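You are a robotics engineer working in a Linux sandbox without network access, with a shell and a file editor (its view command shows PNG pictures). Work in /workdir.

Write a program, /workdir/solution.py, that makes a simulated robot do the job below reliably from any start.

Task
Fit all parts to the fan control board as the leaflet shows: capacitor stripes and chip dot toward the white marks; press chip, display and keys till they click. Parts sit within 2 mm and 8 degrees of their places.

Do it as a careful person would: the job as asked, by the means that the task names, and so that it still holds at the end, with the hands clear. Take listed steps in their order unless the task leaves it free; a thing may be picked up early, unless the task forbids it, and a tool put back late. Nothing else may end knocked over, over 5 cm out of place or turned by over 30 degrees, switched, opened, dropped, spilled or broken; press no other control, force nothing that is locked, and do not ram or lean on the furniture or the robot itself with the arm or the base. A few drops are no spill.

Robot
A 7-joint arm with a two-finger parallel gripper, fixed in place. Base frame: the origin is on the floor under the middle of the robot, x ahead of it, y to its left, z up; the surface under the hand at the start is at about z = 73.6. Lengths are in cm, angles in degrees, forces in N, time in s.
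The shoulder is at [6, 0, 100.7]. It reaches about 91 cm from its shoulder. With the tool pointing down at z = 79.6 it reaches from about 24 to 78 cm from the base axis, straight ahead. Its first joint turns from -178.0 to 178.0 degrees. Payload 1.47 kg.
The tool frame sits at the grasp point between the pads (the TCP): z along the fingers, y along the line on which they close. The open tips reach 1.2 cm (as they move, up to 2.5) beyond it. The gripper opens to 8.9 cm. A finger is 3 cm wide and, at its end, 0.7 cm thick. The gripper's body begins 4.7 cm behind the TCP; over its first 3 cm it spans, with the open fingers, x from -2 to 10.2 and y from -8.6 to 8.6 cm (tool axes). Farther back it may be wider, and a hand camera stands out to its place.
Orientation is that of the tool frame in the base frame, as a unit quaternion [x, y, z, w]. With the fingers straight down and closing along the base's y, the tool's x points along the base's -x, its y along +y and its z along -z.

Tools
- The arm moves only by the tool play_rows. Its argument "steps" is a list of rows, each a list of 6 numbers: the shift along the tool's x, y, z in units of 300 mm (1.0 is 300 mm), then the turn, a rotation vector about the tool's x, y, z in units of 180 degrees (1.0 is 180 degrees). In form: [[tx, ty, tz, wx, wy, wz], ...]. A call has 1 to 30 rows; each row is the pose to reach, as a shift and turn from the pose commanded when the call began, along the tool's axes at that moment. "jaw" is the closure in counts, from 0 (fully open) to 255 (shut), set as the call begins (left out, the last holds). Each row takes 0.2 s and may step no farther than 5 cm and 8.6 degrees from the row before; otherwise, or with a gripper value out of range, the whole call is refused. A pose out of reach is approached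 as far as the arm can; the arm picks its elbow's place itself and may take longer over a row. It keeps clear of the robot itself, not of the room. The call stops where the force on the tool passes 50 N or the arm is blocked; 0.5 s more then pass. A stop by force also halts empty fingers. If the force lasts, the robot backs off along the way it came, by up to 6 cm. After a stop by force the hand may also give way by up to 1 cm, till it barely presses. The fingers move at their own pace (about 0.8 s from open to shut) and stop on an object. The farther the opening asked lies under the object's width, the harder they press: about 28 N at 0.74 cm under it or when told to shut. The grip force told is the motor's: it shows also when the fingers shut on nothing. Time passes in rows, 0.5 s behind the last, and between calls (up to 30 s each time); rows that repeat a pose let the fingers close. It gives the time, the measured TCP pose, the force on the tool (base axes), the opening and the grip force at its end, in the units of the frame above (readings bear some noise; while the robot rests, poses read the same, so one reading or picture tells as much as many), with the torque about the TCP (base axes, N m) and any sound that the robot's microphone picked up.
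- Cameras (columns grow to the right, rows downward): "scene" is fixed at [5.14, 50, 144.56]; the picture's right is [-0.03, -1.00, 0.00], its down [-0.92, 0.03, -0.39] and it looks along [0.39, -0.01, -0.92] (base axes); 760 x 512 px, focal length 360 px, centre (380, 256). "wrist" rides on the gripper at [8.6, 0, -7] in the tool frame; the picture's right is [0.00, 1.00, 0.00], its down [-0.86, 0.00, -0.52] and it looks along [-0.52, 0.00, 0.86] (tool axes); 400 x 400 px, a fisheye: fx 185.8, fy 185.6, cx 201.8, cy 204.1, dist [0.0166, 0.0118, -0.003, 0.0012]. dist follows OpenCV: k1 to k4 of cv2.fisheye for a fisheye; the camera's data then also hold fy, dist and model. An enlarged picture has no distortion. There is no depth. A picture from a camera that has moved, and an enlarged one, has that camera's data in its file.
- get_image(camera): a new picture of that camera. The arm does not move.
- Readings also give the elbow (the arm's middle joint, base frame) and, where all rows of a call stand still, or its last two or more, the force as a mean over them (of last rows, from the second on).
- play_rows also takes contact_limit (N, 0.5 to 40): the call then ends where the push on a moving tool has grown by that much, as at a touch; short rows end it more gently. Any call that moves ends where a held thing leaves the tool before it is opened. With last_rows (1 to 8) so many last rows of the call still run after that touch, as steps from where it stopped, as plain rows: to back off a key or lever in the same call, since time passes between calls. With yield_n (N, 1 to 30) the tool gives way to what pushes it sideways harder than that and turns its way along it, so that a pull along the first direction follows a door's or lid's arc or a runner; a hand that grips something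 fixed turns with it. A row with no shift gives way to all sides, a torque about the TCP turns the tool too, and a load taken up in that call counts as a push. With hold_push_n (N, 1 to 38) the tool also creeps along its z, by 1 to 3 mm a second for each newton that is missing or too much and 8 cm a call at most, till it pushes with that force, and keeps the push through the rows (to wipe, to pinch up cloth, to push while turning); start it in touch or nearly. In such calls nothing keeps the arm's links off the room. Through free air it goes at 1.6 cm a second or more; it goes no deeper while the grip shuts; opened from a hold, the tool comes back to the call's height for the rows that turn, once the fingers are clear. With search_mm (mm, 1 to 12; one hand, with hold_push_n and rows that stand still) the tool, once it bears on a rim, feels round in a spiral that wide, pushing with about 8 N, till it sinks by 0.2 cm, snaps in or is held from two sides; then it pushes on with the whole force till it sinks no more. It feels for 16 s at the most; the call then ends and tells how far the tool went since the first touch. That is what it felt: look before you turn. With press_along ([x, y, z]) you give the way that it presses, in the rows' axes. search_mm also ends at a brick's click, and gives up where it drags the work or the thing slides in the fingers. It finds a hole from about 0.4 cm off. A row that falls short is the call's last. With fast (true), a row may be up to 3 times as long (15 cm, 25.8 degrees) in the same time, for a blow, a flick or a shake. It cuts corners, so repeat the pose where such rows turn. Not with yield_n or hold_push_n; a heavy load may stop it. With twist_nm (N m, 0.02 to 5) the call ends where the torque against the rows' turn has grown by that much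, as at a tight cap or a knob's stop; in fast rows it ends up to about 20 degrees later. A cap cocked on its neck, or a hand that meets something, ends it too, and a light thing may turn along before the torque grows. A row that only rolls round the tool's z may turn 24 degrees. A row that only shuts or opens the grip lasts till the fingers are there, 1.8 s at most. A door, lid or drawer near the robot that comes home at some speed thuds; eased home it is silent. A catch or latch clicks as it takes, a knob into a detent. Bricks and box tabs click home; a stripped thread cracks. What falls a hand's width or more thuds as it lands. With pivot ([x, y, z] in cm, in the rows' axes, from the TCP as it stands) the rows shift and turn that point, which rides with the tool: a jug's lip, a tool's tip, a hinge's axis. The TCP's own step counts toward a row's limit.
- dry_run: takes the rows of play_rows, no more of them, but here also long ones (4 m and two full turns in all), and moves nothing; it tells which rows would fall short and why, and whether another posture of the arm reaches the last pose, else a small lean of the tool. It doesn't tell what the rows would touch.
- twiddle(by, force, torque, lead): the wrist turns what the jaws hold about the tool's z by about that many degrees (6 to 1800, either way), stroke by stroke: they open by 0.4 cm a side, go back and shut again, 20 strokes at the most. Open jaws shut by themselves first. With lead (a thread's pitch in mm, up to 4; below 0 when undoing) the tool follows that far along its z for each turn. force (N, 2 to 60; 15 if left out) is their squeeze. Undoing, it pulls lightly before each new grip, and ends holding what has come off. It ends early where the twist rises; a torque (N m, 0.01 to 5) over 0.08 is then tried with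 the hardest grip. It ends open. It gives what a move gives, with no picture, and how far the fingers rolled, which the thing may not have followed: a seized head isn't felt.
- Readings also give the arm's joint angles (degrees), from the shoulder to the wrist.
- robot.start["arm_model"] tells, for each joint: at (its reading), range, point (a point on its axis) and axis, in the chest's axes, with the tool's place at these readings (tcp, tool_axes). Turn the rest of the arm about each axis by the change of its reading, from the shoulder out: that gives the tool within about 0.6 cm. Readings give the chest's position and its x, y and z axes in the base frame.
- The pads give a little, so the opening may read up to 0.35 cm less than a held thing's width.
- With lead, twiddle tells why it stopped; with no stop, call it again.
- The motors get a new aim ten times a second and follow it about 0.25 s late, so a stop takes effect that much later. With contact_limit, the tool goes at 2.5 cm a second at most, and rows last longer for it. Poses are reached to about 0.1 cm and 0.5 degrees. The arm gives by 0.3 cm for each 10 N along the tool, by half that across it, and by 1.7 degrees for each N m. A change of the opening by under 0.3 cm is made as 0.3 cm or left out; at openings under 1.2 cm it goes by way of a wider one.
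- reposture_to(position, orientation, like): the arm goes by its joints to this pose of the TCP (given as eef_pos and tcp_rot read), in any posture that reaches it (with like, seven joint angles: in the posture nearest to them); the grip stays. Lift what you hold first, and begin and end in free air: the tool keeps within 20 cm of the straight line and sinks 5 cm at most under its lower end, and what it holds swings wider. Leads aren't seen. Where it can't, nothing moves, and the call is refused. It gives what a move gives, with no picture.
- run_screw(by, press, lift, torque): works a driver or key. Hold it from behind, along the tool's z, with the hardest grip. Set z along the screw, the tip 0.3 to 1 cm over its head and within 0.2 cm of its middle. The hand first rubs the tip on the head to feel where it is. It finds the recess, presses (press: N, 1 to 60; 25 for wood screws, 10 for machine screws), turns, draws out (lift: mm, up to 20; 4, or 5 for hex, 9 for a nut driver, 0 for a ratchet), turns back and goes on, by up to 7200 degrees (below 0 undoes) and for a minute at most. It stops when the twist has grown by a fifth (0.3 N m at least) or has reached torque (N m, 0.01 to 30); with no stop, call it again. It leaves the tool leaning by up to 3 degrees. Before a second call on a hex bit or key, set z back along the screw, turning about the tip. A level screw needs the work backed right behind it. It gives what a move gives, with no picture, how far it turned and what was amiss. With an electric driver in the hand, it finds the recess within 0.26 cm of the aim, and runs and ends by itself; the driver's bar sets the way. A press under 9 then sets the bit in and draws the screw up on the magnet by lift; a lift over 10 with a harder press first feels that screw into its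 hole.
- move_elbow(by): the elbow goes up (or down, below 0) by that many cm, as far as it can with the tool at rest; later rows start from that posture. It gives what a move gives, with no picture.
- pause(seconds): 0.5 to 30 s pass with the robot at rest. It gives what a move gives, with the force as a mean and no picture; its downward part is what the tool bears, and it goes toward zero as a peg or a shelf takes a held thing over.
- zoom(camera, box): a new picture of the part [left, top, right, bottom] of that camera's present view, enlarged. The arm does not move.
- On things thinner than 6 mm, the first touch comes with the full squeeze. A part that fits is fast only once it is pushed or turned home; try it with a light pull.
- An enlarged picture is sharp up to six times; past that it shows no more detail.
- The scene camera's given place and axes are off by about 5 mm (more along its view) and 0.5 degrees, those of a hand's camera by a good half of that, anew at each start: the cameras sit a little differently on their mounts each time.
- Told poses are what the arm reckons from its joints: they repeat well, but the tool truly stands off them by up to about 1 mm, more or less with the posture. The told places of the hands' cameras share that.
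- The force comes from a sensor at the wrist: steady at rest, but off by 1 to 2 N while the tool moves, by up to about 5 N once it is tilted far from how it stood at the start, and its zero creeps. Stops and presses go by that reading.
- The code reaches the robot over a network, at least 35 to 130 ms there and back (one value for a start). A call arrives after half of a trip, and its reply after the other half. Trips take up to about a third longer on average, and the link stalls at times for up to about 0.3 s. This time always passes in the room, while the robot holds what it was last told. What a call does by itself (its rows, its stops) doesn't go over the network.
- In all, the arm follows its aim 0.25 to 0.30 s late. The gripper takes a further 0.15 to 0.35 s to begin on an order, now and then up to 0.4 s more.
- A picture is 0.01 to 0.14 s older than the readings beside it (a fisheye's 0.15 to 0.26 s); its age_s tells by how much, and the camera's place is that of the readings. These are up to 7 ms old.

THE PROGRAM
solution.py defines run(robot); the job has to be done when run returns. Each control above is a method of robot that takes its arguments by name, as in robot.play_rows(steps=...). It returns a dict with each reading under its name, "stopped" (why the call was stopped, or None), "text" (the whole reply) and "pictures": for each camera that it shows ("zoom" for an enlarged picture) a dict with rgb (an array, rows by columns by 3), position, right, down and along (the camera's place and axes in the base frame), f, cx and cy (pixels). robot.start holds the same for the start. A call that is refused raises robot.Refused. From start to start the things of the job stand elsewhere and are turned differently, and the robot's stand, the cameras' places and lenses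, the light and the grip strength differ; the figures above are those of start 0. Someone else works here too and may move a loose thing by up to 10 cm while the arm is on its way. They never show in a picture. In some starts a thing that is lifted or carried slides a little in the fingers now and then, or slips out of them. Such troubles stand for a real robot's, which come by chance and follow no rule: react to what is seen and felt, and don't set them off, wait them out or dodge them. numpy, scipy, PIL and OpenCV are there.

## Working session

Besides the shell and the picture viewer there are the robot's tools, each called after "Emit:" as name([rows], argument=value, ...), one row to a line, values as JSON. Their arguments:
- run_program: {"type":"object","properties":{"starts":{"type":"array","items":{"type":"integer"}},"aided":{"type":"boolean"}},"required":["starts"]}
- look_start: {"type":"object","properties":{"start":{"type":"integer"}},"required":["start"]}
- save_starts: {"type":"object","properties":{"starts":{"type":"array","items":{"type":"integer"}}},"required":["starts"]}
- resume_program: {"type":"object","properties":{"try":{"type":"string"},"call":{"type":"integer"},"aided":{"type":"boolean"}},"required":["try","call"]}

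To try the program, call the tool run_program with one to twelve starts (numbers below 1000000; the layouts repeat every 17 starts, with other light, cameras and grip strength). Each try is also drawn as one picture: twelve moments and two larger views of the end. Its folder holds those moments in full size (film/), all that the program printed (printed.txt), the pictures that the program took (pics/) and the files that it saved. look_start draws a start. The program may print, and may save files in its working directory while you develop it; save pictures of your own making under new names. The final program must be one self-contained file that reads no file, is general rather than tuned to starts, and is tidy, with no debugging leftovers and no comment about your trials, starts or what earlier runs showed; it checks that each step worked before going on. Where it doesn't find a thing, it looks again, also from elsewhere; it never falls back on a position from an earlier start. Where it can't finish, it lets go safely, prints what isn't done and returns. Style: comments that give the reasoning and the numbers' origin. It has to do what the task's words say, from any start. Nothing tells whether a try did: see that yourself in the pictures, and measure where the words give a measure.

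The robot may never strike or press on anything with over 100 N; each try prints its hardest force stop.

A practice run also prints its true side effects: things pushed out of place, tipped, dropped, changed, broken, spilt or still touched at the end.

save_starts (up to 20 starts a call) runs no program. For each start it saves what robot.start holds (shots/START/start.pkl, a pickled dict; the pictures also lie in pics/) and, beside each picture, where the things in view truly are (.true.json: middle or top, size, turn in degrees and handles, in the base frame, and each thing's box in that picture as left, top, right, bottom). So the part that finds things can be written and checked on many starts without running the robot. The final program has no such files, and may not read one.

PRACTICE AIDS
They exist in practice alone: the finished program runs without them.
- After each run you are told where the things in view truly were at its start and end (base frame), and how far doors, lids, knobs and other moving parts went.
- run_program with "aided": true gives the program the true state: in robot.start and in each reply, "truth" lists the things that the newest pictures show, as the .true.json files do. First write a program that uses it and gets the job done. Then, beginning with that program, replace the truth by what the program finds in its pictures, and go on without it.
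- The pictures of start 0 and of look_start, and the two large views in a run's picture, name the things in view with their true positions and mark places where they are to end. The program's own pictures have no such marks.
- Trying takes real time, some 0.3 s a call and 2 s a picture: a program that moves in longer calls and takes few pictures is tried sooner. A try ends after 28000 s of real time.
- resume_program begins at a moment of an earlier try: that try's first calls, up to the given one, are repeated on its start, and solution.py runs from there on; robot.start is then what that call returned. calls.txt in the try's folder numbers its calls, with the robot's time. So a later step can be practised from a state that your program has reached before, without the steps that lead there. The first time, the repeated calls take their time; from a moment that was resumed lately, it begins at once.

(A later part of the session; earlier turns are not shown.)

Emit:
run_program(starts=[0,20,21,22,24,25,27,28,29,31,32,33], aided=true)

```text
start 0: the program ran to its end; ended at 259 s after 253 calls; force stops 0; side effects: none; picture: runs/014_start0/film.png
truly, at the start (base frame, cm): fan control board middle [32.2, 42.2, 75.6], turned -42.0 degrees; round buzzer middle [31.4, 75.0, 74.3], turned 57.0 degrees; terminal strip middle [9.1, 63.4, 75.5], turned -47.0 degrees; blue relay middle [13.1, 67.2, 75.5], turned -47.0 degrees; blue relay middle [16.7, 63.3, 75.5], turned -47.0 degrees; blue relay middle [20.3, 59.4, 75.5], turned -47.0 degrees; small purple capacitor middle [52.7, 25.2, 75.8], turned 133.0 degrees; small purple capacitor middle [56.3, 21.3, 75.8], turned -47.0 degrees; tall brown capacitor middle [65.1, 29.2, 74.4], turned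 -155.0 degrees; tall brown capacitor middle [49.0, 29.0, 76.1], turned 133.0 degrees; yellow filter capacitor middle [7.1, 48.4, 74.2], turned 148.0 degrees; copper choke middle [25.2, 76.8, 74.3], turned -120.0 degrees; finned board cooler middle [25.1, 28.9, 74.4], turned 30.0 degrees; grey motor capacitor middle [35.4, 54.3, 74.3], turned 142.0 degrees; small transformer middle [7.9, 74.4, 75.3], turned -84.0 degrees; long chip middle [16.4, 55.7, 75.1], turned -47.0 degrees
truly, at the end (base frame, cm): fan control board middle [32.2, 42.2, 75.6], turned -42.0 degrees; round buzzer middle [31.4, 75.0, 74.3], turned 57.0 degrees; terminal strip middle [9.1, 63.4, 75.5], turned -47.0 degrees; blue relay middle [13.1, 67.2, 75.5], turned -47.0 degrees; blue relay middle [16.7, 63.3, 75.5], turned -47.0 degrees; blue relay middle [20.3, 59.4, 75.5], turned -47.0 degrees; small purple capacitor middle [52.7, 25.2, 75.8], turned 133.0 degrees; small purple capacitor middle [56.3, 21.3, 75.8], turned -47.0 degrees; tall brown capacitor middle [65.1, 29.2, 74.4], turned -155.0 degrees; tall brown capacitor middle [49.0, 29.0, 76.1], turned 133.0 degrees; yellow filter capacitor middle [7.1, 48.4, 74.2], turned 148.0 degrees; copper choke middle [25.2, 76.8, 74.3], turned -120.0 degrees; finned board cooler middle [25.1, 28.9, 74.4], turned 30.0 degrees; grey motor capacitor middle [35.4, 54.3, 74.3], turned 142.0 degrees; small transformer middle [3.5, 69.7, 75.3], turned -83.0 degrees; long chip middle [16.4, 55.7, 75.1], turned -47.0 degrees

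start 20: the program ran to its end; ended at 232 s after 232 calls; force stops 0; side effects: none; picture: runs/014_start20/film.png
truly, at the start (base frame, cm): fan control board middle [44.7, 44.4, 75.5], turned -56.0 degrees; round buzzer middle [12.1, 75.9, 74.3], turned 120.0 degrees; terminal strip middle [20.0, 63.8, 75.4], turned -49.0 degrees; blue relay middle [24.0, 67.4, 75.5], turned -49.0 degrees; blue relay middle [27.5, 63.4, 75.5], turned -49.0 degrees; blue relay middle [31.0, 59.4, 75.5], turned -49.0 degrees; small purple capacitor middle [62.1, 24.0, 75.7], turned 131.0 degrees; small purple capacitor middle [65.6, 20.0, 75.7], turned -49.0 degrees; tall brown capacitor middle [46.4, 23.7, 74.3], turned -137.0 degrees; tall brown capacitor middle [58.6, 28.0, 76.0], turned 131.0 degrees; yellow filter capacitor middle [35.2, 74.0, 74.1], turned 93.0 degrees; copper choke middle [42.8, 76.5, 74.3], turned -121.0 degrees; finned board cooler middle [41.9, 24.3, 74.3], turned 98.0 degrees; grey motor capacitor middle [65.2, 11.8, 74.2], turned 74.0 degrees; small transformer middle [20.7, 47.2, 75.2], turned -54.0 degrees; long chip middle [27.0, 55.8, 75.0], turned -49.0 degrees
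truly, at the end (base frame, cm): fan control board middle [44.7, 44.4, 75.5], turned -56.0 degrees; round buzzer middle [12.1, 75.9, 74.3], turned 120.0 degrees; terminal strip middle [20.0, 63.8, 75.4], turned -49.0 degrees; blue relay middle [24.0, 67.4, 75.5], turned -49.0 degrees; blue relay middle [27.5, 63.4, 75.5], turned -49.0 degrees; blue relay middle [31.0, 59.4, 75.5], turned -49.0 degrees; small purple capacitor middle [62.1, 24.0, 75.7], turned 131.0 degrees; small purple capacitor middle [65.6, 20.0, 75.7], turned -49.0 degrees; tall brown capacitor middle [58.6, 28.0, 76.0], turned 131.0 degrees; yellow filter capacitor middle [35.2, 74.0, 74.1], turned 93.0 degrees; copper choke middle [42.8, 76.5, 74.3], turned -121.0 degrees; grey motor capacitor middle [65.2, 11.8, 74.2], turned 74.0 degrees; small transformer middle [20.7, 47.2, 75.2], turned -54.0 degrees; long chip middle [27.0, 55.8, 75.0], turned -49.0 degrees; two-digit display middle [23.5, 59.8, 75.2], turned -49.0 degrees; red key cap middle [58.1, 13.7, 75.5], turned 52.0 degrees

start 21: the program ran to its end; ended at 238 s after 238 calls; force stops 0; side effects: none; picture: runs/014_start21/film.png
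truly, at the start (base frame, cm): fan control board middle [43.6, 29.4, 77.0], turned 60.0 degrees; round buzzer middle [34.7, 65.7, 75.7], turned -73.0 degrees; terminal strip middle [45.8, 61.2, 76.9], turned -95.0 degrees; blue relay middle [51.2, 60.7, 76.9], turned -95.0 degrees; blue relay middle [50.8, 55.4, 76.9], turned -95.0 degrees; blue relay middle [50.3, 50.2, 76.9], turned -95.0 degrees; small purple capacitor middle [46.2, 3.2, 77.1], turned 85.0 degrees; small purple capacitor middle [45.8, -2.0, 77.1], turned -95.0 degrees; tall brown capacitor middle [46.7, 8.5, 77.4], turned 85.0 degrees; yellow filter capacitor middle [56.7, 64.9, 76.2], turned -169.0 degrees; copper choke middle [53.1, 68.9, 75.8], turned -125.0 degrees; finned board cooler middle [27.0, 27.0, 75.8], turned 121.0 degrees; grey motor capacitor middle [47.6, -13.2, 75.7], turned -171.0 degrees; small transformer middle [37.3, 74.8, 76.6], turned 70.0 degrees; long chip middle [44.9, 50.6, 76.4], turned -95.0 degrees; two-digit display middle [45.4, 55.9, 76.6], turned -95.0 degrees
truly, at the end (base frame, cm): fan control board middle [43.6, 29.4, 77.0], turned 60.0 degrees; round buzzer middle [34.7, 65.7, 75.7], turned -73.0 degrees; terminal strip middle [45.8, 61.2, 76.9], turned -95.0 degrees; blue relay middle [51.2, 60.7, 76.9], turned -95.0 degrees; blue relay middle [50.8, 55.4, 76.9], turned -95.0 degrees; blue relay middle [50.3, 50.2, 76.9], turned -95.0 degrees; small purple capacitor middle [46.2, 3.2, 77.1], turned 85.0 degrees; small purple capacitor middle [45.8, -2.0, 77.1], turned -95.0 degrees; tall brown capacitor middle [46.7, 8.5, 77.4], turned 85.0 degrees; yellow filter capacitor middle [56.7, 64.9, 76.2], turned -169.0 degrees; copper choke middle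 [53.1, 68.9, 75.8], turned -125.0 degrees; finned board cooler middle [27.0, 27.0, 75.8], turned 121.0 degrees; small transformer middle [37.3, 74.8, 76.6], turned 70.0 degrees; long chip middle [44.9, 50.6, 76.4], turned -95.0 degrees; two-digit display middle [45.4, 55.9, 76.6], turned -95.0 degrees; cream key cap middle [39.6, 8.1, 76.9], turned 16.0 degrees

start 22: the program ran to its end; ended at 80 s after 88 calls; force stops 0; side effects: none; picture: runs/014_start22/film.png
truly, at the start (base frame, cm): fan control board middle [35.6, 41.3, 75.3], turned -48.0 degrees; round buzzer middle [18.2, 67.1, 75.2], turned -166.0 degrees; terminal strip middle [9.7, 59.6, 75.2], turned -42.0 degrees; blue relay middle [13.3, 63.7, 75.3], turned -42.0 degrees; blue relay middle [17.2, 60.2, 75.3], turned -42.0 degrees; blue relay middle [21.2, 56.7, 75.3], turned -42.0 degrees; small purple capacitor middle [56.5, 25.4, 75.5], turned 138.0 degrees; small purple capacitor middle [60.5, 21.9, 75.5], turned -42.0 degrees; tall brown capacitor middle [31.9, 26.0, 74.1], turned -82.0 degrees; tall brown capacitor middle [52.5, 29.0, 75.8], turned 138.0 degrees; yellow filter capacitor middle [6.6, 73.9, 73.9], turned -104.0 degrees; copper choke middle [8.6, 44.8, 74.1], turned 39.0 degrees; finned board cooler middle [69.7, 21.4, 74.1], turned -31.0 degrees; grey motor capacitor middle [50.5, 0.4, 74.0], turned 74.0 degrees; small transformer middle [-1.9, 61.6, 75.0], turned 76.0 degrees; long chip middle [17.6, 52.6, 74.8], turned -42.0 degrees
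truly, at the end (base frame, cm): fan control board middle [35.6, 41.3, 75.3], turned -48.0 degrees; round buzzer middle [18.2, 67.1, 75.2], turned -166.0 degrees; terminal strip middle [9.7, 59.6, 75.2], turned -42.0 degrees; blue relay middle [13.3, 63.7, 75.3], turned -42.0 degrees; blue relay middle [17.2, 60.2, 75.3], turned -42.0 degrees; blue relay middle [21.2, 56.7, 75.3], turned -42.0 degrees; small purple capacitor middle [56.5, 25.4, 75.5], turned 138.0 degrees; small purple capacitor middle [60.5, 21.9, 75.5], turned -42.0 degrees; tall brown capacitor middle [31.9, 26.0, 74.1], turned -82.0 degrees; tall brown capacitor middle [52.5, 29.0, 75.8], turned 138.0 degrees; yellow filter capacitor middle [6.6, 73.9, 73.9], turned -104.0 degrees; copper choke middle [8.6, 44.8, 74.1], turned 39.0 degrees; finned board cooler middle [69.7, 21.4, 74.1], turned -31.0 degrees; grey motor capacitor middle [50.5, 0.4, 74.0], turned 74.0 degrees; small transformer middle [-1.9, 61.6, 75.0], turned 76.0 degrees; long chip middle [17.6, 52.6, 74.8], turned -42.0 degrees

start 24: the program ran to its end; ended at 225 s after 232 calls; force stops 0; side effects: none; picture: runs/014_start24/film.png
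truly, at the start (base frame, cm): fan control board middle [44.5, 37.4, 75.2], turned -50.0 degrees; round buzzer middle [7.7, 52.7, 73.9], turned -126.0 degrees; terminal strip middle [19.9, 56.6, 75.1], turned -48.0 degrees; blue relay middle [24.0, 60.2, 75.1], turned -48.0 degrees; blue relay middle [27.5, 56.2, 75.1], turned -48.0 degrees; blue relay middle [31.0, 52.3, 75.1], turned -48.0 degrees; small purple capacitor middle [62.3, 17.0, 75.3], turned 132.0 degrees; small purple capacitor middle [65.8, 13.1, 75.3], turned -48.0 degrees; tall brown capacitor middle [38.5, 13.5, 74.0], turned 110.0 degrees; tall brown capacitor middle [58.8, 21.0, 75.6], turned 132.0 degrees; yellow filter capacitor middle [12.9, 59.6, 73.7], turned 111.0 degrees; copper choke middle [38.7, 67.5, 73.9], turned -142.0 degrees; finned board cooler middle [71.4, 23.0, 74.0], turned 130.0 degrees; grey motor capacitor middle [83.6, 27.9, 73.9], turned -107.0 degrees; small transformer middle [14.6, 44.5, 74.8], turned -22.0 degrees; long chip middle [27.0, 48.7, 74.6], turned -48.0 degrees
truly, at the end (base frame, cm): fan control board middle [44.5, 37.4, 75.2], turned -50.0 degrees; round buzzer middle [7.7, 52.7, 73.9], turned -126.0 degrees; terminal strip middle [19.9, 56.6, 75.1], turned -48.0 degrees; blue relay middle [24.0, 60.2, 75.1], turned -48.0 degrees; blue relay middle [27.5, 56.2, 75.1], turned -48.0 degrees; blue relay middle [31.0, 52.3, 75.1], turned -48.0 degrees; small purple capacitor middle [62.3, 17.0, 75.3], turned 132.0 degrees; small purple capacitor middle [65.8, 13.1, 75.3], turned -48.0 degrees; tall brown capacitor middle [38.5, 13.5, 74.0], turned 110.0 degrees; tall brown capacitor middle [58.8, 21.0, 75.6], turned 132.0 degrees; yellow filter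 capacitor middle [12.9, 59.6, 73.7], turned 111.0 degrees; copper choke middle [38.7, 67.5, 73.9], turned -142.0 degrees; finned board cooler middle [71.4, 23.0, 74.0], turned 130.0 degrees; grey motor capacitor middle [83.6, 27.9, 73.9], turned -107.0 degrees; long chip middle [27.0, 48.7, 74.6], turned -48.0 degrees; relay foam pad middle [25.5, 54.4, 73.9], turned -48.0 degrees

start 25: the program ran to its end; ended at 234 s after 229 calls; force stops 0; side effects: none; picture: runs/014_start25/film.png
truly, at the start (base frame, cm): fan control board middle [41.0, 47.7, 76.4], turned -40.0 degrees; round buzzer middle [4.2, 65.2, 75.2], turned 154.0 degrees; terminal strip middle [15.2, 65.9, 76.3], turned -40.0 degrees; blue relay middle [18.6, 70.0, 76.3], turned -40.0 degrees; blue relay middle [22.7, 66.6, 76.3], turned -40.0 degrees; blue relay middle [26.8, 63.2, 76.3], turned -40.0 degrees; small purple capacitor middle [62.8, 32.9, 76.6], turned 140.0 degrees; small purple capacitor middle [66.9, 29.5, 76.6], turned -40.0 degrees; tall brown capacitor middle [31.3, 26.7, 75.2], turned 180.0 degrees; tall brown capacitor middle [58.8, 36.3, 76.9], turned 140.0 degrees; yellow filter capacitor middle [24.3, 52.2, 75.0], turned 170.0 degrees; copper choke middle [14.2, 74.1, 75.2], turned -122.0 degrees; finned board cooler middle [45.7, 24.0, 75.2], turned -31.0 degrees; grey motor capacitor middle [42.3, 65.5, 75.1], turned -41.0 degrees; small transformer middle [27.1, 79.9, 76.1], turned -68.0 degrees; long chip middle [23.3, 59.1, 75.9], turned -40.0 degrees
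truly, at the end (base frame, cm): fan control board middle [41.0, 47.7, 76.4], turned -40.0 degrees; blue relay middle [18.6, 70.0, 76.3], turned -40.0 degrees; blue relay middle [22.7, 66.6, 76.3], turned -40.0 degrees; blue relay middle [26.8, 63.2, 76.3], turned -40.0 degrees; small purple capacitor middle [62.8, 32.9, 76.6], turned 140.0 degrees; small purple capacitor middle [66.9, 29.5, 76.6], turned -40.0 degrees; tall brown capacitor middle [31.3, 26.7, 75.2], turned 180.0 degrees; tall brown capacitor middle [58.8, 36.3, 76.9], turned 140.0 degrees; yellow filter capacitor middle [24.3, 52.2, 75.0], turned 170.0 degrees; finned board cooler middle [45.7, 24.0, 75.2], turned -31.0 degrees; grey motor capacitor middle [42.3, 65.5, 75.1], turned -41.0 degrees; small transformer middle [27.1, 79.9, 76.1], turned -68.0 degrees; long chip middle [23.3, 59.1, 75.9], turned -40.0 degrees; red key cap middle [34.7, 35.6, 75.0], turned -42.0 degrees; cream key cap middle [55.3, 32.2, 76.4], turned -40.0 degrees; cream key cap middle [57.6, 30.2, 76.4], turned 167.0 degrees

start 27: the program ran to its end; ended at 247 s after 245 calls; force stops 0; side effects: none; picture: runs/014_start27/film.png
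truly, at the start (base frame, cm): fan control board middle [37.2, 45.8, 76.4], turned -46.0 degrees; round buzzer middle [1.5, 71.4, 75.2], turned -166.0 degrees; terminal strip middle [12.2, 65.9, 76.3], turned -45.0 degrees; blue relay middle [16.0, 69.7, 76.4], turned -45.0 degrees; blue relay middle [19.7, 65.9, 76.4], turned -45.0 degrees; blue relay middle [23.4, 62.1, 76.4], turned -45.0 degrees; small purple capacitor middle [55.2, 30.0, 76.6], turned -79.0 degrees; small purple capacitor middle [60.3, 24.8, 76.6], turned -45.0 degrees; tall brown capacitor middle [38.9, 26.2, 75.2], turned -96.0 degrees; tall brown capacitor middle [52.8, 32.4, 76.9], turned 135.0 degrees; yellow filter capacitor middle [24.4, 81.3, 75.0], turned 50.0 degrees; copper choke middle [14.6, 76.8, 75.2], turned -174.0 degrees; finned board cooler middle [63.1, 11.9, 75.2], turned 121.0 degrees; grey motor capacitor middle [44.4, 13.6, 75.1], turned -149.0 degrees; small transformer middle [8.4, 52.5, 76.1], turned -125.0 degrees; long chip middle [19.6, 58.3, 75.9], turned -45.0 degrees
truly, at the end (base frame, cm): fan control board middle [37.2, 45.8, 76.4], turned -46.0 degrees; round buzzer middle [1.5, 71.4, 75.2], turned -166.0 degrees; terminal strip middle [12.2, 65.9, 76.3], turned -45.0 degrees; blue relay middle [16.0, 69.7, 76.4], turned -45.0 degrees; blue relay middle [19.7, 65.9, 76.4], turned -45.0 degrees; blue relay middle [23.4, 62.1, 76.4], turned -45.0 degrees; small purple capacitor middle [55.2, 30.0, 76.6], turned -79.0 degrees; small purple capacitor middle [60.3, 24.8, 76.6], turned -45.0 degrees; tall brown capacitor middle [38.9, 26.2, 75.2], turned -96.0 degrees; tall brown capacitor middle [52.8, 32.4, 76.9], turned 135.0 degrees; yellow filter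 capacitor middle [24.4, 81.3, 75.0], turned 50.0 degrees; copper choke middle [14.6, 76.8, 75.2], turned -174.0 degrees; finned board cooler middle [63.1, 11.9, 75.2], turned 121.0 degrees; grey motor capacitor middle [44.4, 13.6, 75.1], turned -149.0 degrees; small transformer middle [8.4, 52.5, 76.1], turned -125.0 degrees; long chip middle [19.6, 58.3, 75.9], turned -45.0 degrees

start 28: the program ran to its end; ended at 206 s after 228 calls; force stops 0; side effects: none; picture: runs/014_start28/film.png
truly, at the start (base frame, cm): fan control board middle [39.4, 49.1, 76.1], turned -45.0 degrees; round buzzer middle [23.6, 76.8, 75.8], turned -135.0 degrees; terminal strip middle [15.3, 69.5, 76.0], turned -45.0 degrees; blue relay middle [19.1, 73.3, 76.0], turned -45.0 degrees; blue relay middle [22.8, 69.5, 76.0], turned -45.0 degrees; blue relay middle [26.6, 65.8, 76.0], turned -45.0 degrees; small purple capacitor middle [59.8, 32.4, 76.2], turned 135.0 degrees; small purple capacitor middle [63.6, 28.7, 76.2], turned -45.0 degrees; tall brown capacitor middle [54.7, 41.2, 74.9], turned 40.0 degrees; tall brown capacitor middle [56.1, 36.2, 76.5], turned 135.0 degrees; yellow filter capacitor middle [6.2, 78.4, 74.6], turned 106.0 degrees; copper choke middle [34.4, 66.0, 74.8], turned 83.0 degrees; finned board cooler middle [37.7, 26.3, 74.9], turned -58.0 degrees; grey motor capacitor middle [44.0, 32.6, 74.8], turned -46.0 degrees; small transformer middle [2.2, 72.2, 75.7], turned 17.0 degrees; long chip middle [22.8, 62.0, 75.5], turned -45.0 degrees
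truly, at the end (base frame, cm): fan control board middle [39.4, 49.1, 76.1], turned -45.0 degrees; round buzzer middle [23.6, 76.8, 75.8], turned -135.0 degrees; terminal strip middle [15.3, 69.5, 76.0], turned -45.0 degrees; blue relay middle [19.1, 73.3, 76.0], turned -45.0 degrees; blue relay middle [22.8, 69.5, 76.0], turned -45.0 degrees; blue relay middle [26.6, 65.8, 76.0], turned -45.0 degrees; small purple capacitor middle [59.8, 32.4, 76.2], turned 135.0 degrees; small purple capacitor middle [63.6, 28.7, 76.2], turned -45.0 degrees; tall brown capacitor middle [54.7, 41.2, 74.9], turned 40.0 degrees; tall brown capacitor middle [56.1, 36.2, 76.5], turned 135.0 degrees; yellow filter capacitor middle [6.2, 78.4, 74.6], turned 106.0 degrees; copper choke middle [34.4, 66.0, 74.8], turned 83.0 degrees; finned board cooler middle [37.7, 26.3, 74.9], turned -58.0 degrees; grey motor capacitor middle [44.0, 32.6, 74.8], turned -46.0 degrees; small transformer middle [2.2, 72.2, 75.7], turned 17.0 degrees; long chip middle [22.8, 62.0, 75.5], turned -45.0 degrees

start 29: the program ran to its end; ended at 266 s after 250 calls; force stops 0; side effects: none; picture: runs/014_start29/film.png
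truly, at the start (base frame, cm): fan control board middle [52.6, 8.4, 76.1], turned -96.0 degrees; round buzzer middle [56.6, 43.3, 75.8], turned 112.0 degrees; terminal strip middle [45.9, 39.7, 76.0], turned -87.0 degrees; blue relay middle [51.3, 40.0, 76.0], turned -87.0 degrees; blue relay middle [51.6, 34.7, 76.0], turned -87.0 degrees; blue relay middle [51.9, 29.4, 76.0], turned -87.0 degrees; small purple capacitor middle [54.3, -17.7, 76.3], turned 93.0 degrees; small purple capacitor middle [54.5, -23.0, 76.3], turned -87.0 degrees; tall brown capacitor middle [54.9, -30.6, 74.9], turned -28.0 degrees; tall brown capacitor middle [54.0, -12.4, 76.6], turned 93.0 degrees; yellow filter capacitor middle [57.3, 29.0, 76.3], turned 25.0 degrees; copper choke middle [51.6, 48.0, 74.9], turned 86.0 degrees; finned board cooler middle [70.8, -21.1, 74.9], turned -28.0 degrees; grey motor capacitor middle [45.9, -32.1, 74.8], turned 148.0 degrees; small transformer middle [64.0, 39.5, 75.8], turned -152.0 degrees; long chip middle [46.5, 29.1, 75.6], turned -87.0 degrees
truly, at the end (base frame, cm): fan control board middle [52.6, 8.4, 76.1], turned -96.0 degrees; round buzzer middle [56.6, 43.3, 75.8], turned 112.0 degrees; terminal strip middle [45.9, 39.7, 76.0], turned -87.0 degrees; blue relay middle [51.3, 40.0, 76.0], turned -87.0 degrees; blue relay middle [51.6, 34.7, 76.0], turned -87.0 degrees; blue relay middle [51.9, 29.4, 76.0], turned -87.0 degrees; small purple capacitor middle [54.3, -17.7, 76.3], turned 93.0 degrees; small purple capacitor middle [54.5, -23.0, 76.3], turned -87.0 degrees; tall brown capacitor middle [54.9, -30.6, 74.9], turned -28.0 degrees; tall brown capacitor middle [54.0, -12.4, 76.6], turned 93.0 degrees; yellow filter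 capacitor middle [57.3, 29.0, 76.3], turned 25.0 degrees; copper choke middle [51.6, 48.0, 74.9], turned 86.0 degrees; finned board cooler middle [70.8, -21.1, 74.9], turned -28.0 degrees; grey motor capacitor middle [45.9, -32.1, 74.8], turned 148.0 degrees; small transformer middle [64.0, 39.5, 75.8], turned -152.0 degrees; long chip middle [46.5, 29.1, 75.6], turned -87.0 degrees

start 31: the program ran to its end; ended at 271 s after 252 calls; force stops 0; side effects: none; picture: runs/014_start31/film.png
truly, at the start (base frame, cm): fan control board middle [44.4, 9.7, 76.7], turned 2.0 degrees; round buzzer middle [52.2, 49.5, 75.5], turned -141.0 degrees; terminal strip middle [45.6, 39.1, 76.6], turned -91.0 degrees; blue relay middle [51.0, 39.1, 76.7], turned -91.0 degrees; blue relay middle [50.9, 33.8, 76.7], turned -91.0 degrees; blue relay middle [50.9, 28.5, 76.7], turned -91.0 degrees; small purple capacitor middle [50.2, -18.6, 76.9], turned 89.0 degrees; small purple capacitor middle [50.1, -23.9, 76.9], turned -91.0 degrees; tall brown capacitor middle [36.5, -30.9, 75.6], turned 20.0 degrees; tall brown capacitor middle [50.3, -13.3, 77.2], turned 89.0 degrees; yellow filter capacitor middle [35.9, 29.5, 75.4], turned -90.0 degrees; copper choke middle [47.1, 45.3, 75.5], turned 84.0 degrees; finned board cooler middle [30.4, -24.0, 75.5], turned 178.0 degrees; grey motor capacitor middle [45.5, -7.8, 75.4], turned 160.0 degrees; small transformer middle [34.3, 47.0, 76.4], turned -63.0 degrees; long chip middle [45.5, 28.5, 76.2], turned -91.0 degrees
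truly, at the end (base frame, cm): fan control board middle [44.4, 9.7, 76.7], turned 2.0 degrees; round buzzer middle [52.2, 49.5, 75.5], turned -141.0 degrees; terminal strip middle [45.6, 39.1, 76.6], turned -91.0 degrees; blue relay middle [51.0, 39.1, 76.7], turned -91.0 degrees; blue relay middle [50.9, 33.8, 76.7], turned -91.0 degrees; blue relay middle [50.9, 28.5, 76.7], turned -91.0 degrees; small purple capacitor middle [50.2, -18.6, 76.9], turned 89.0 degrees; small purple capacitor middle [50.1, -23.9, 76.9], turned -91.0 degrees; tall brown capacitor middle [36.5, -30.9, 75.6], turned 20.0 degrees; tall brown capacitor middle [50.3, -13.3, 77.2], turned 89.0 degrees; yellow filter capacitor middle [35.9, 29.5, 75.4], turned -90.0 degrees; copper choke middle [47.1, 45.3, 75.5], turned 84.0 degrees; finned board cooler middle [30.4, -24.0, 75.5], turned 178.0 degrees; grey motor capacitor middle [45.5, -7.8, 75.4], turned 160.0 degrees; small transformer middle [34.3, 47.0, 76.4], turned -63.0 degrees; long chip middle [45.5, 28.5, 76.2], turned -91.0 degrees

start 32: the program ran to its end; ended at 239 s after 250 calls; force stops 0; side effects: none; picture: runs/014_start32/film.png
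truly, at the start (base frame, cm): fan control board middle [42.8, 44.1, 76.5], turned -41.0 degrees; round buzzer middle [32.7, 77.3, 75.2], turned 55.0 degrees; terminal strip middle [18.7, 63.0, 76.4], turned -43.0 degrees; blue relay middle [22.3, 66.9, 76.4], turned -43.0 degrees; blue relay middle [26.2, 63.3, 76.4], turned -43.0 degrees; blue relay middle [30.1, 59.7, 76.4], turned -43.0 degrees; small purple capacitor middle [64.7, 27.8, 76.6], turned 137.0 degrees; small purple capacitor middle [68.6, 24.2, 76.6], turned -43.0 degrees; tall brown capacitor middle [41.8, 28.0, 75.3], turned 61.0 degrees; tall brown capacitor middle [60.9, 31.4, 76.9], turned 137.0 degrees; yellow filter capacitor middle [8.7, 63.3, 75.0], turned 93.0 degrees; copper choke middle [29.3, 76.5, 75.2], turned 145.0 degrees; finned board cooler middle [71.7, 14.4, 75.3], turned 82.0 degrees; grey motor capacitor middle [79.1, 33.6, 75.2], turned -136.0 degrees; small transformer middle [17.3, 78.0, 76.1], turned -34.0 degrees; long chip middle [26.5, 55.8, 75.9], turned -43.0 degrees
truly, at the end (base frame, cm): fan control board middle [42.8, 44.1, 76.5], turned -41.0 degrees; round buzzer middle [32.7, 77.3, 75.2], turned 55.0 degrees; blue relay middle [30.1, 59.7, 76.4], turned -43.0 degrees; small purple capacitor middle [64.7, 27.8, 76.6], turned 137.0 degrees; small purple capacitor middle [68.6, 24.2, 76.6], turned -43.0 degrees; tall brown capacitor middle [41.8, 28.0, 75.3], turned 61.0 degrees; tall brown capacitor middle [60.9, 31.4, 76.9], turned 137.0 degrees; copper choke middle [29.3, 76.5, 75.2], turned 145.0 degrees; finned board cooler middle [71.7, 14.4, 75.3], turned 82.0 degrees; grey motor capacitor middle [79.1, 33.6, 75.2], turned -136.0 degrees; small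 transformer middle [17.3, 78.0, 76.1], turned -34.0 degrees; long chip middle [26.5, 55.8, 75.9], turned -43.0 degrees; two-digit display middle [22.6, 59.4, 76.1], turned -43.0 degrees; red key cap middle [70.6, 18.8, 75.0], turned 179.0 degrees; cream key cap middle [61.1, 23.8, 76.4], turned -43.0 degrees; cream key cap middle [63.9, 21.4, 76.4], turned 28.0 degrees

start 33: the program ran to its end; ended at 249 s after 240 calls; force stops 0; side effects: none; picture: runs/014_start33/film.png
truly, at the start (base frame, cm): fan control board middle [46.3, 5.6, 75.9], turned 73.0 degrees; round buzzer middle [35.5, 21.9, 74.6], turned 39.0 degrees; terminal strip middle [49.5, 37.2, 75.8], turned -97.0 degrees; blue relay middle [54.9, 36.6, 75.8], turned -97.0 degrees; blue relay middle [54.3, 31.3, 75.8], turned -97.0 degrees; blue relay middle [53.7, 26.1, 75.8], turned -97.0 degrees; small purple capacitor middle [48.2, -20.7, 76.0], turned 83.0 degrees; small purple capacitor middle [47.6, -26.0, 76.0], turned -97.0 degrees; tall brown capacitor middle [32.0, -0.1, 74.7], turned 176.0 degrees; tall brown capacitor middle [48.8, -15.5, 76.3], turned 83.0 degrees; yellow filter capacitor middle [38.3, 27.9, 74.7], turned -157.0 degrees; copper choke middle [58.4, 19.8, 74.6], turned -1.0 degrees; finned board cooler middle [63.9, -33.6, 74.7], turned -97.0 degrees; grey motor capacitor middle [43.1, -32.4, 74.6], turned -153.0 degrees; small transformer middle [48.3, 50.0, 75.5], turned 129.0 degrees; long chip middle [48.3, 26.7, 75.3], turned -97.0 degrees
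truly, at the end (base frame, cm): fan control board middle [46.3, 5.6, 75.9], turned 73.0 degrees; round buzzer middle [35.5, 21.9, 74.6], turned 39.0 degrees; terminal strip middle [49.5, 37.2, 75.8], turned -97.0 degrees; blue relay middle [54.9, 36.6, 75.8], turned -97.0 degrees; blue relay middle [54.3, 31.3, 75.8], turned -97.0 degrees; blue relay middle [53.7, 26.1, 75.8], turned -97.0 degrees; tall brown capacitor middle [32.0, -0.1, 74.7], turned 176.0 degrees; yellow filter capacitor middle [38.3, 27.9, 74.7], turned -157.0 degrees; copper choke middle [58.4, 19.8, 74.6], turned -1.0 degrees; finned board cooler middle [63.9, -33.6, 74.7], turned -97.0 degrees; small transformer middle [48.3, 50.0, 75.5], turned 129.0 degrees; long chip middle [48.3, 26.7, 75.3], turned -97.0 degrees; two-digit display middle [48.9, 31.9, 75.5], turned -97.0 degrees; red key cap middle [59.1, 9.9, 74.4], turned -20.0 degrees; blue work t-shirt middle [81.6, 42.9, 78.1], its own corners (two of the hem, then the upper outer ends) [[92.5, 34.9, 74.0], [82.2, 43.0, 74.0], [86.0, 55.6, 74.0], [81.2, 31.7, 74.0]], the middle of its top edge [70.3, 47.4, 74.2], 14% lying open; relay foam pad middle [51.6, 31.6, 74.6], turned -97.0 degrees
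```

```bash
cd /workdir && ls src dev && wc -l src/*.py && tail -20 runs/014_start22/log.txt
```

```text
dev:
ba.py
base0.py
base1.py
base2.py
cal0.py
cal14.pk
cal9.pk
cal9b.pk
common.py
dims.py
dims2.py
ed.py
hook.py
lg
mont.py
poses.pk
q1.py
q2.py
q3.py
q4.py
q5.py
src_old
t1.py
t10.py
t2.py
t3.py
t3b.py
t4.py
t5.py
t6.py
t7.py
t8.py
t9.py

src:
00_head.py
10_geometry.py
20_models.py
22_parts.py
25_hand.py
30_view.py
40_fit.py
50_arm.py
55_eyes.py
60_furniture.py
62_board.py
64_patches.py
70_world.py
80_lookout.py
   13 src/00_head.py
  145 src/10_geometry.py
  138 src/20_models.py
  130 src/22_parts.py
  110 src/25_hand.py
  125 src/30_view.py
   74 src/40_fit.py
  117 src/50_arm.py
   41 src/55_eyes.py
  108 src/60_furniture.py
   71 src/62_board.py
  103 src/64_patches.py
   70 src/70_world.py
  166 src/80_lookout.py
 1411 total
  File "solution.py", line 852, in travel
    self.turn_joints(joints)
    ~~~~~~~~~~~~~~~~^^^^^^^^
  File "solution.py", line 845, in turn_joints
    elif not self.note(self.robot.reposture_to(
                       ~~~~~~~~~~~~~~~~~~~~~~~^
            position=goal[:3, 3].tolist(), like=joints.tolist(),
            ^^^^^^^^^^^^^^^^^^^^^^^^^^^^^^^^^^^^^^^^^^^^^^^^^^^^
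            orientation=Rotation.from_matrix(goal[:3, :3]).as_quat().tolist())):
            ^^^^^^^^^^^^^^^^^^^^^^^^^^^^^^^^^^^^^^^^^^^^^^^^^^^^^^^^^^^^^^^^^^
  File "solution.py", line 1427, in g
    try: r=f(**kw)
           ~^^^^^^
           ~~~~~~~~~~~~^^
Refused: it found no way there; nothing moved
```

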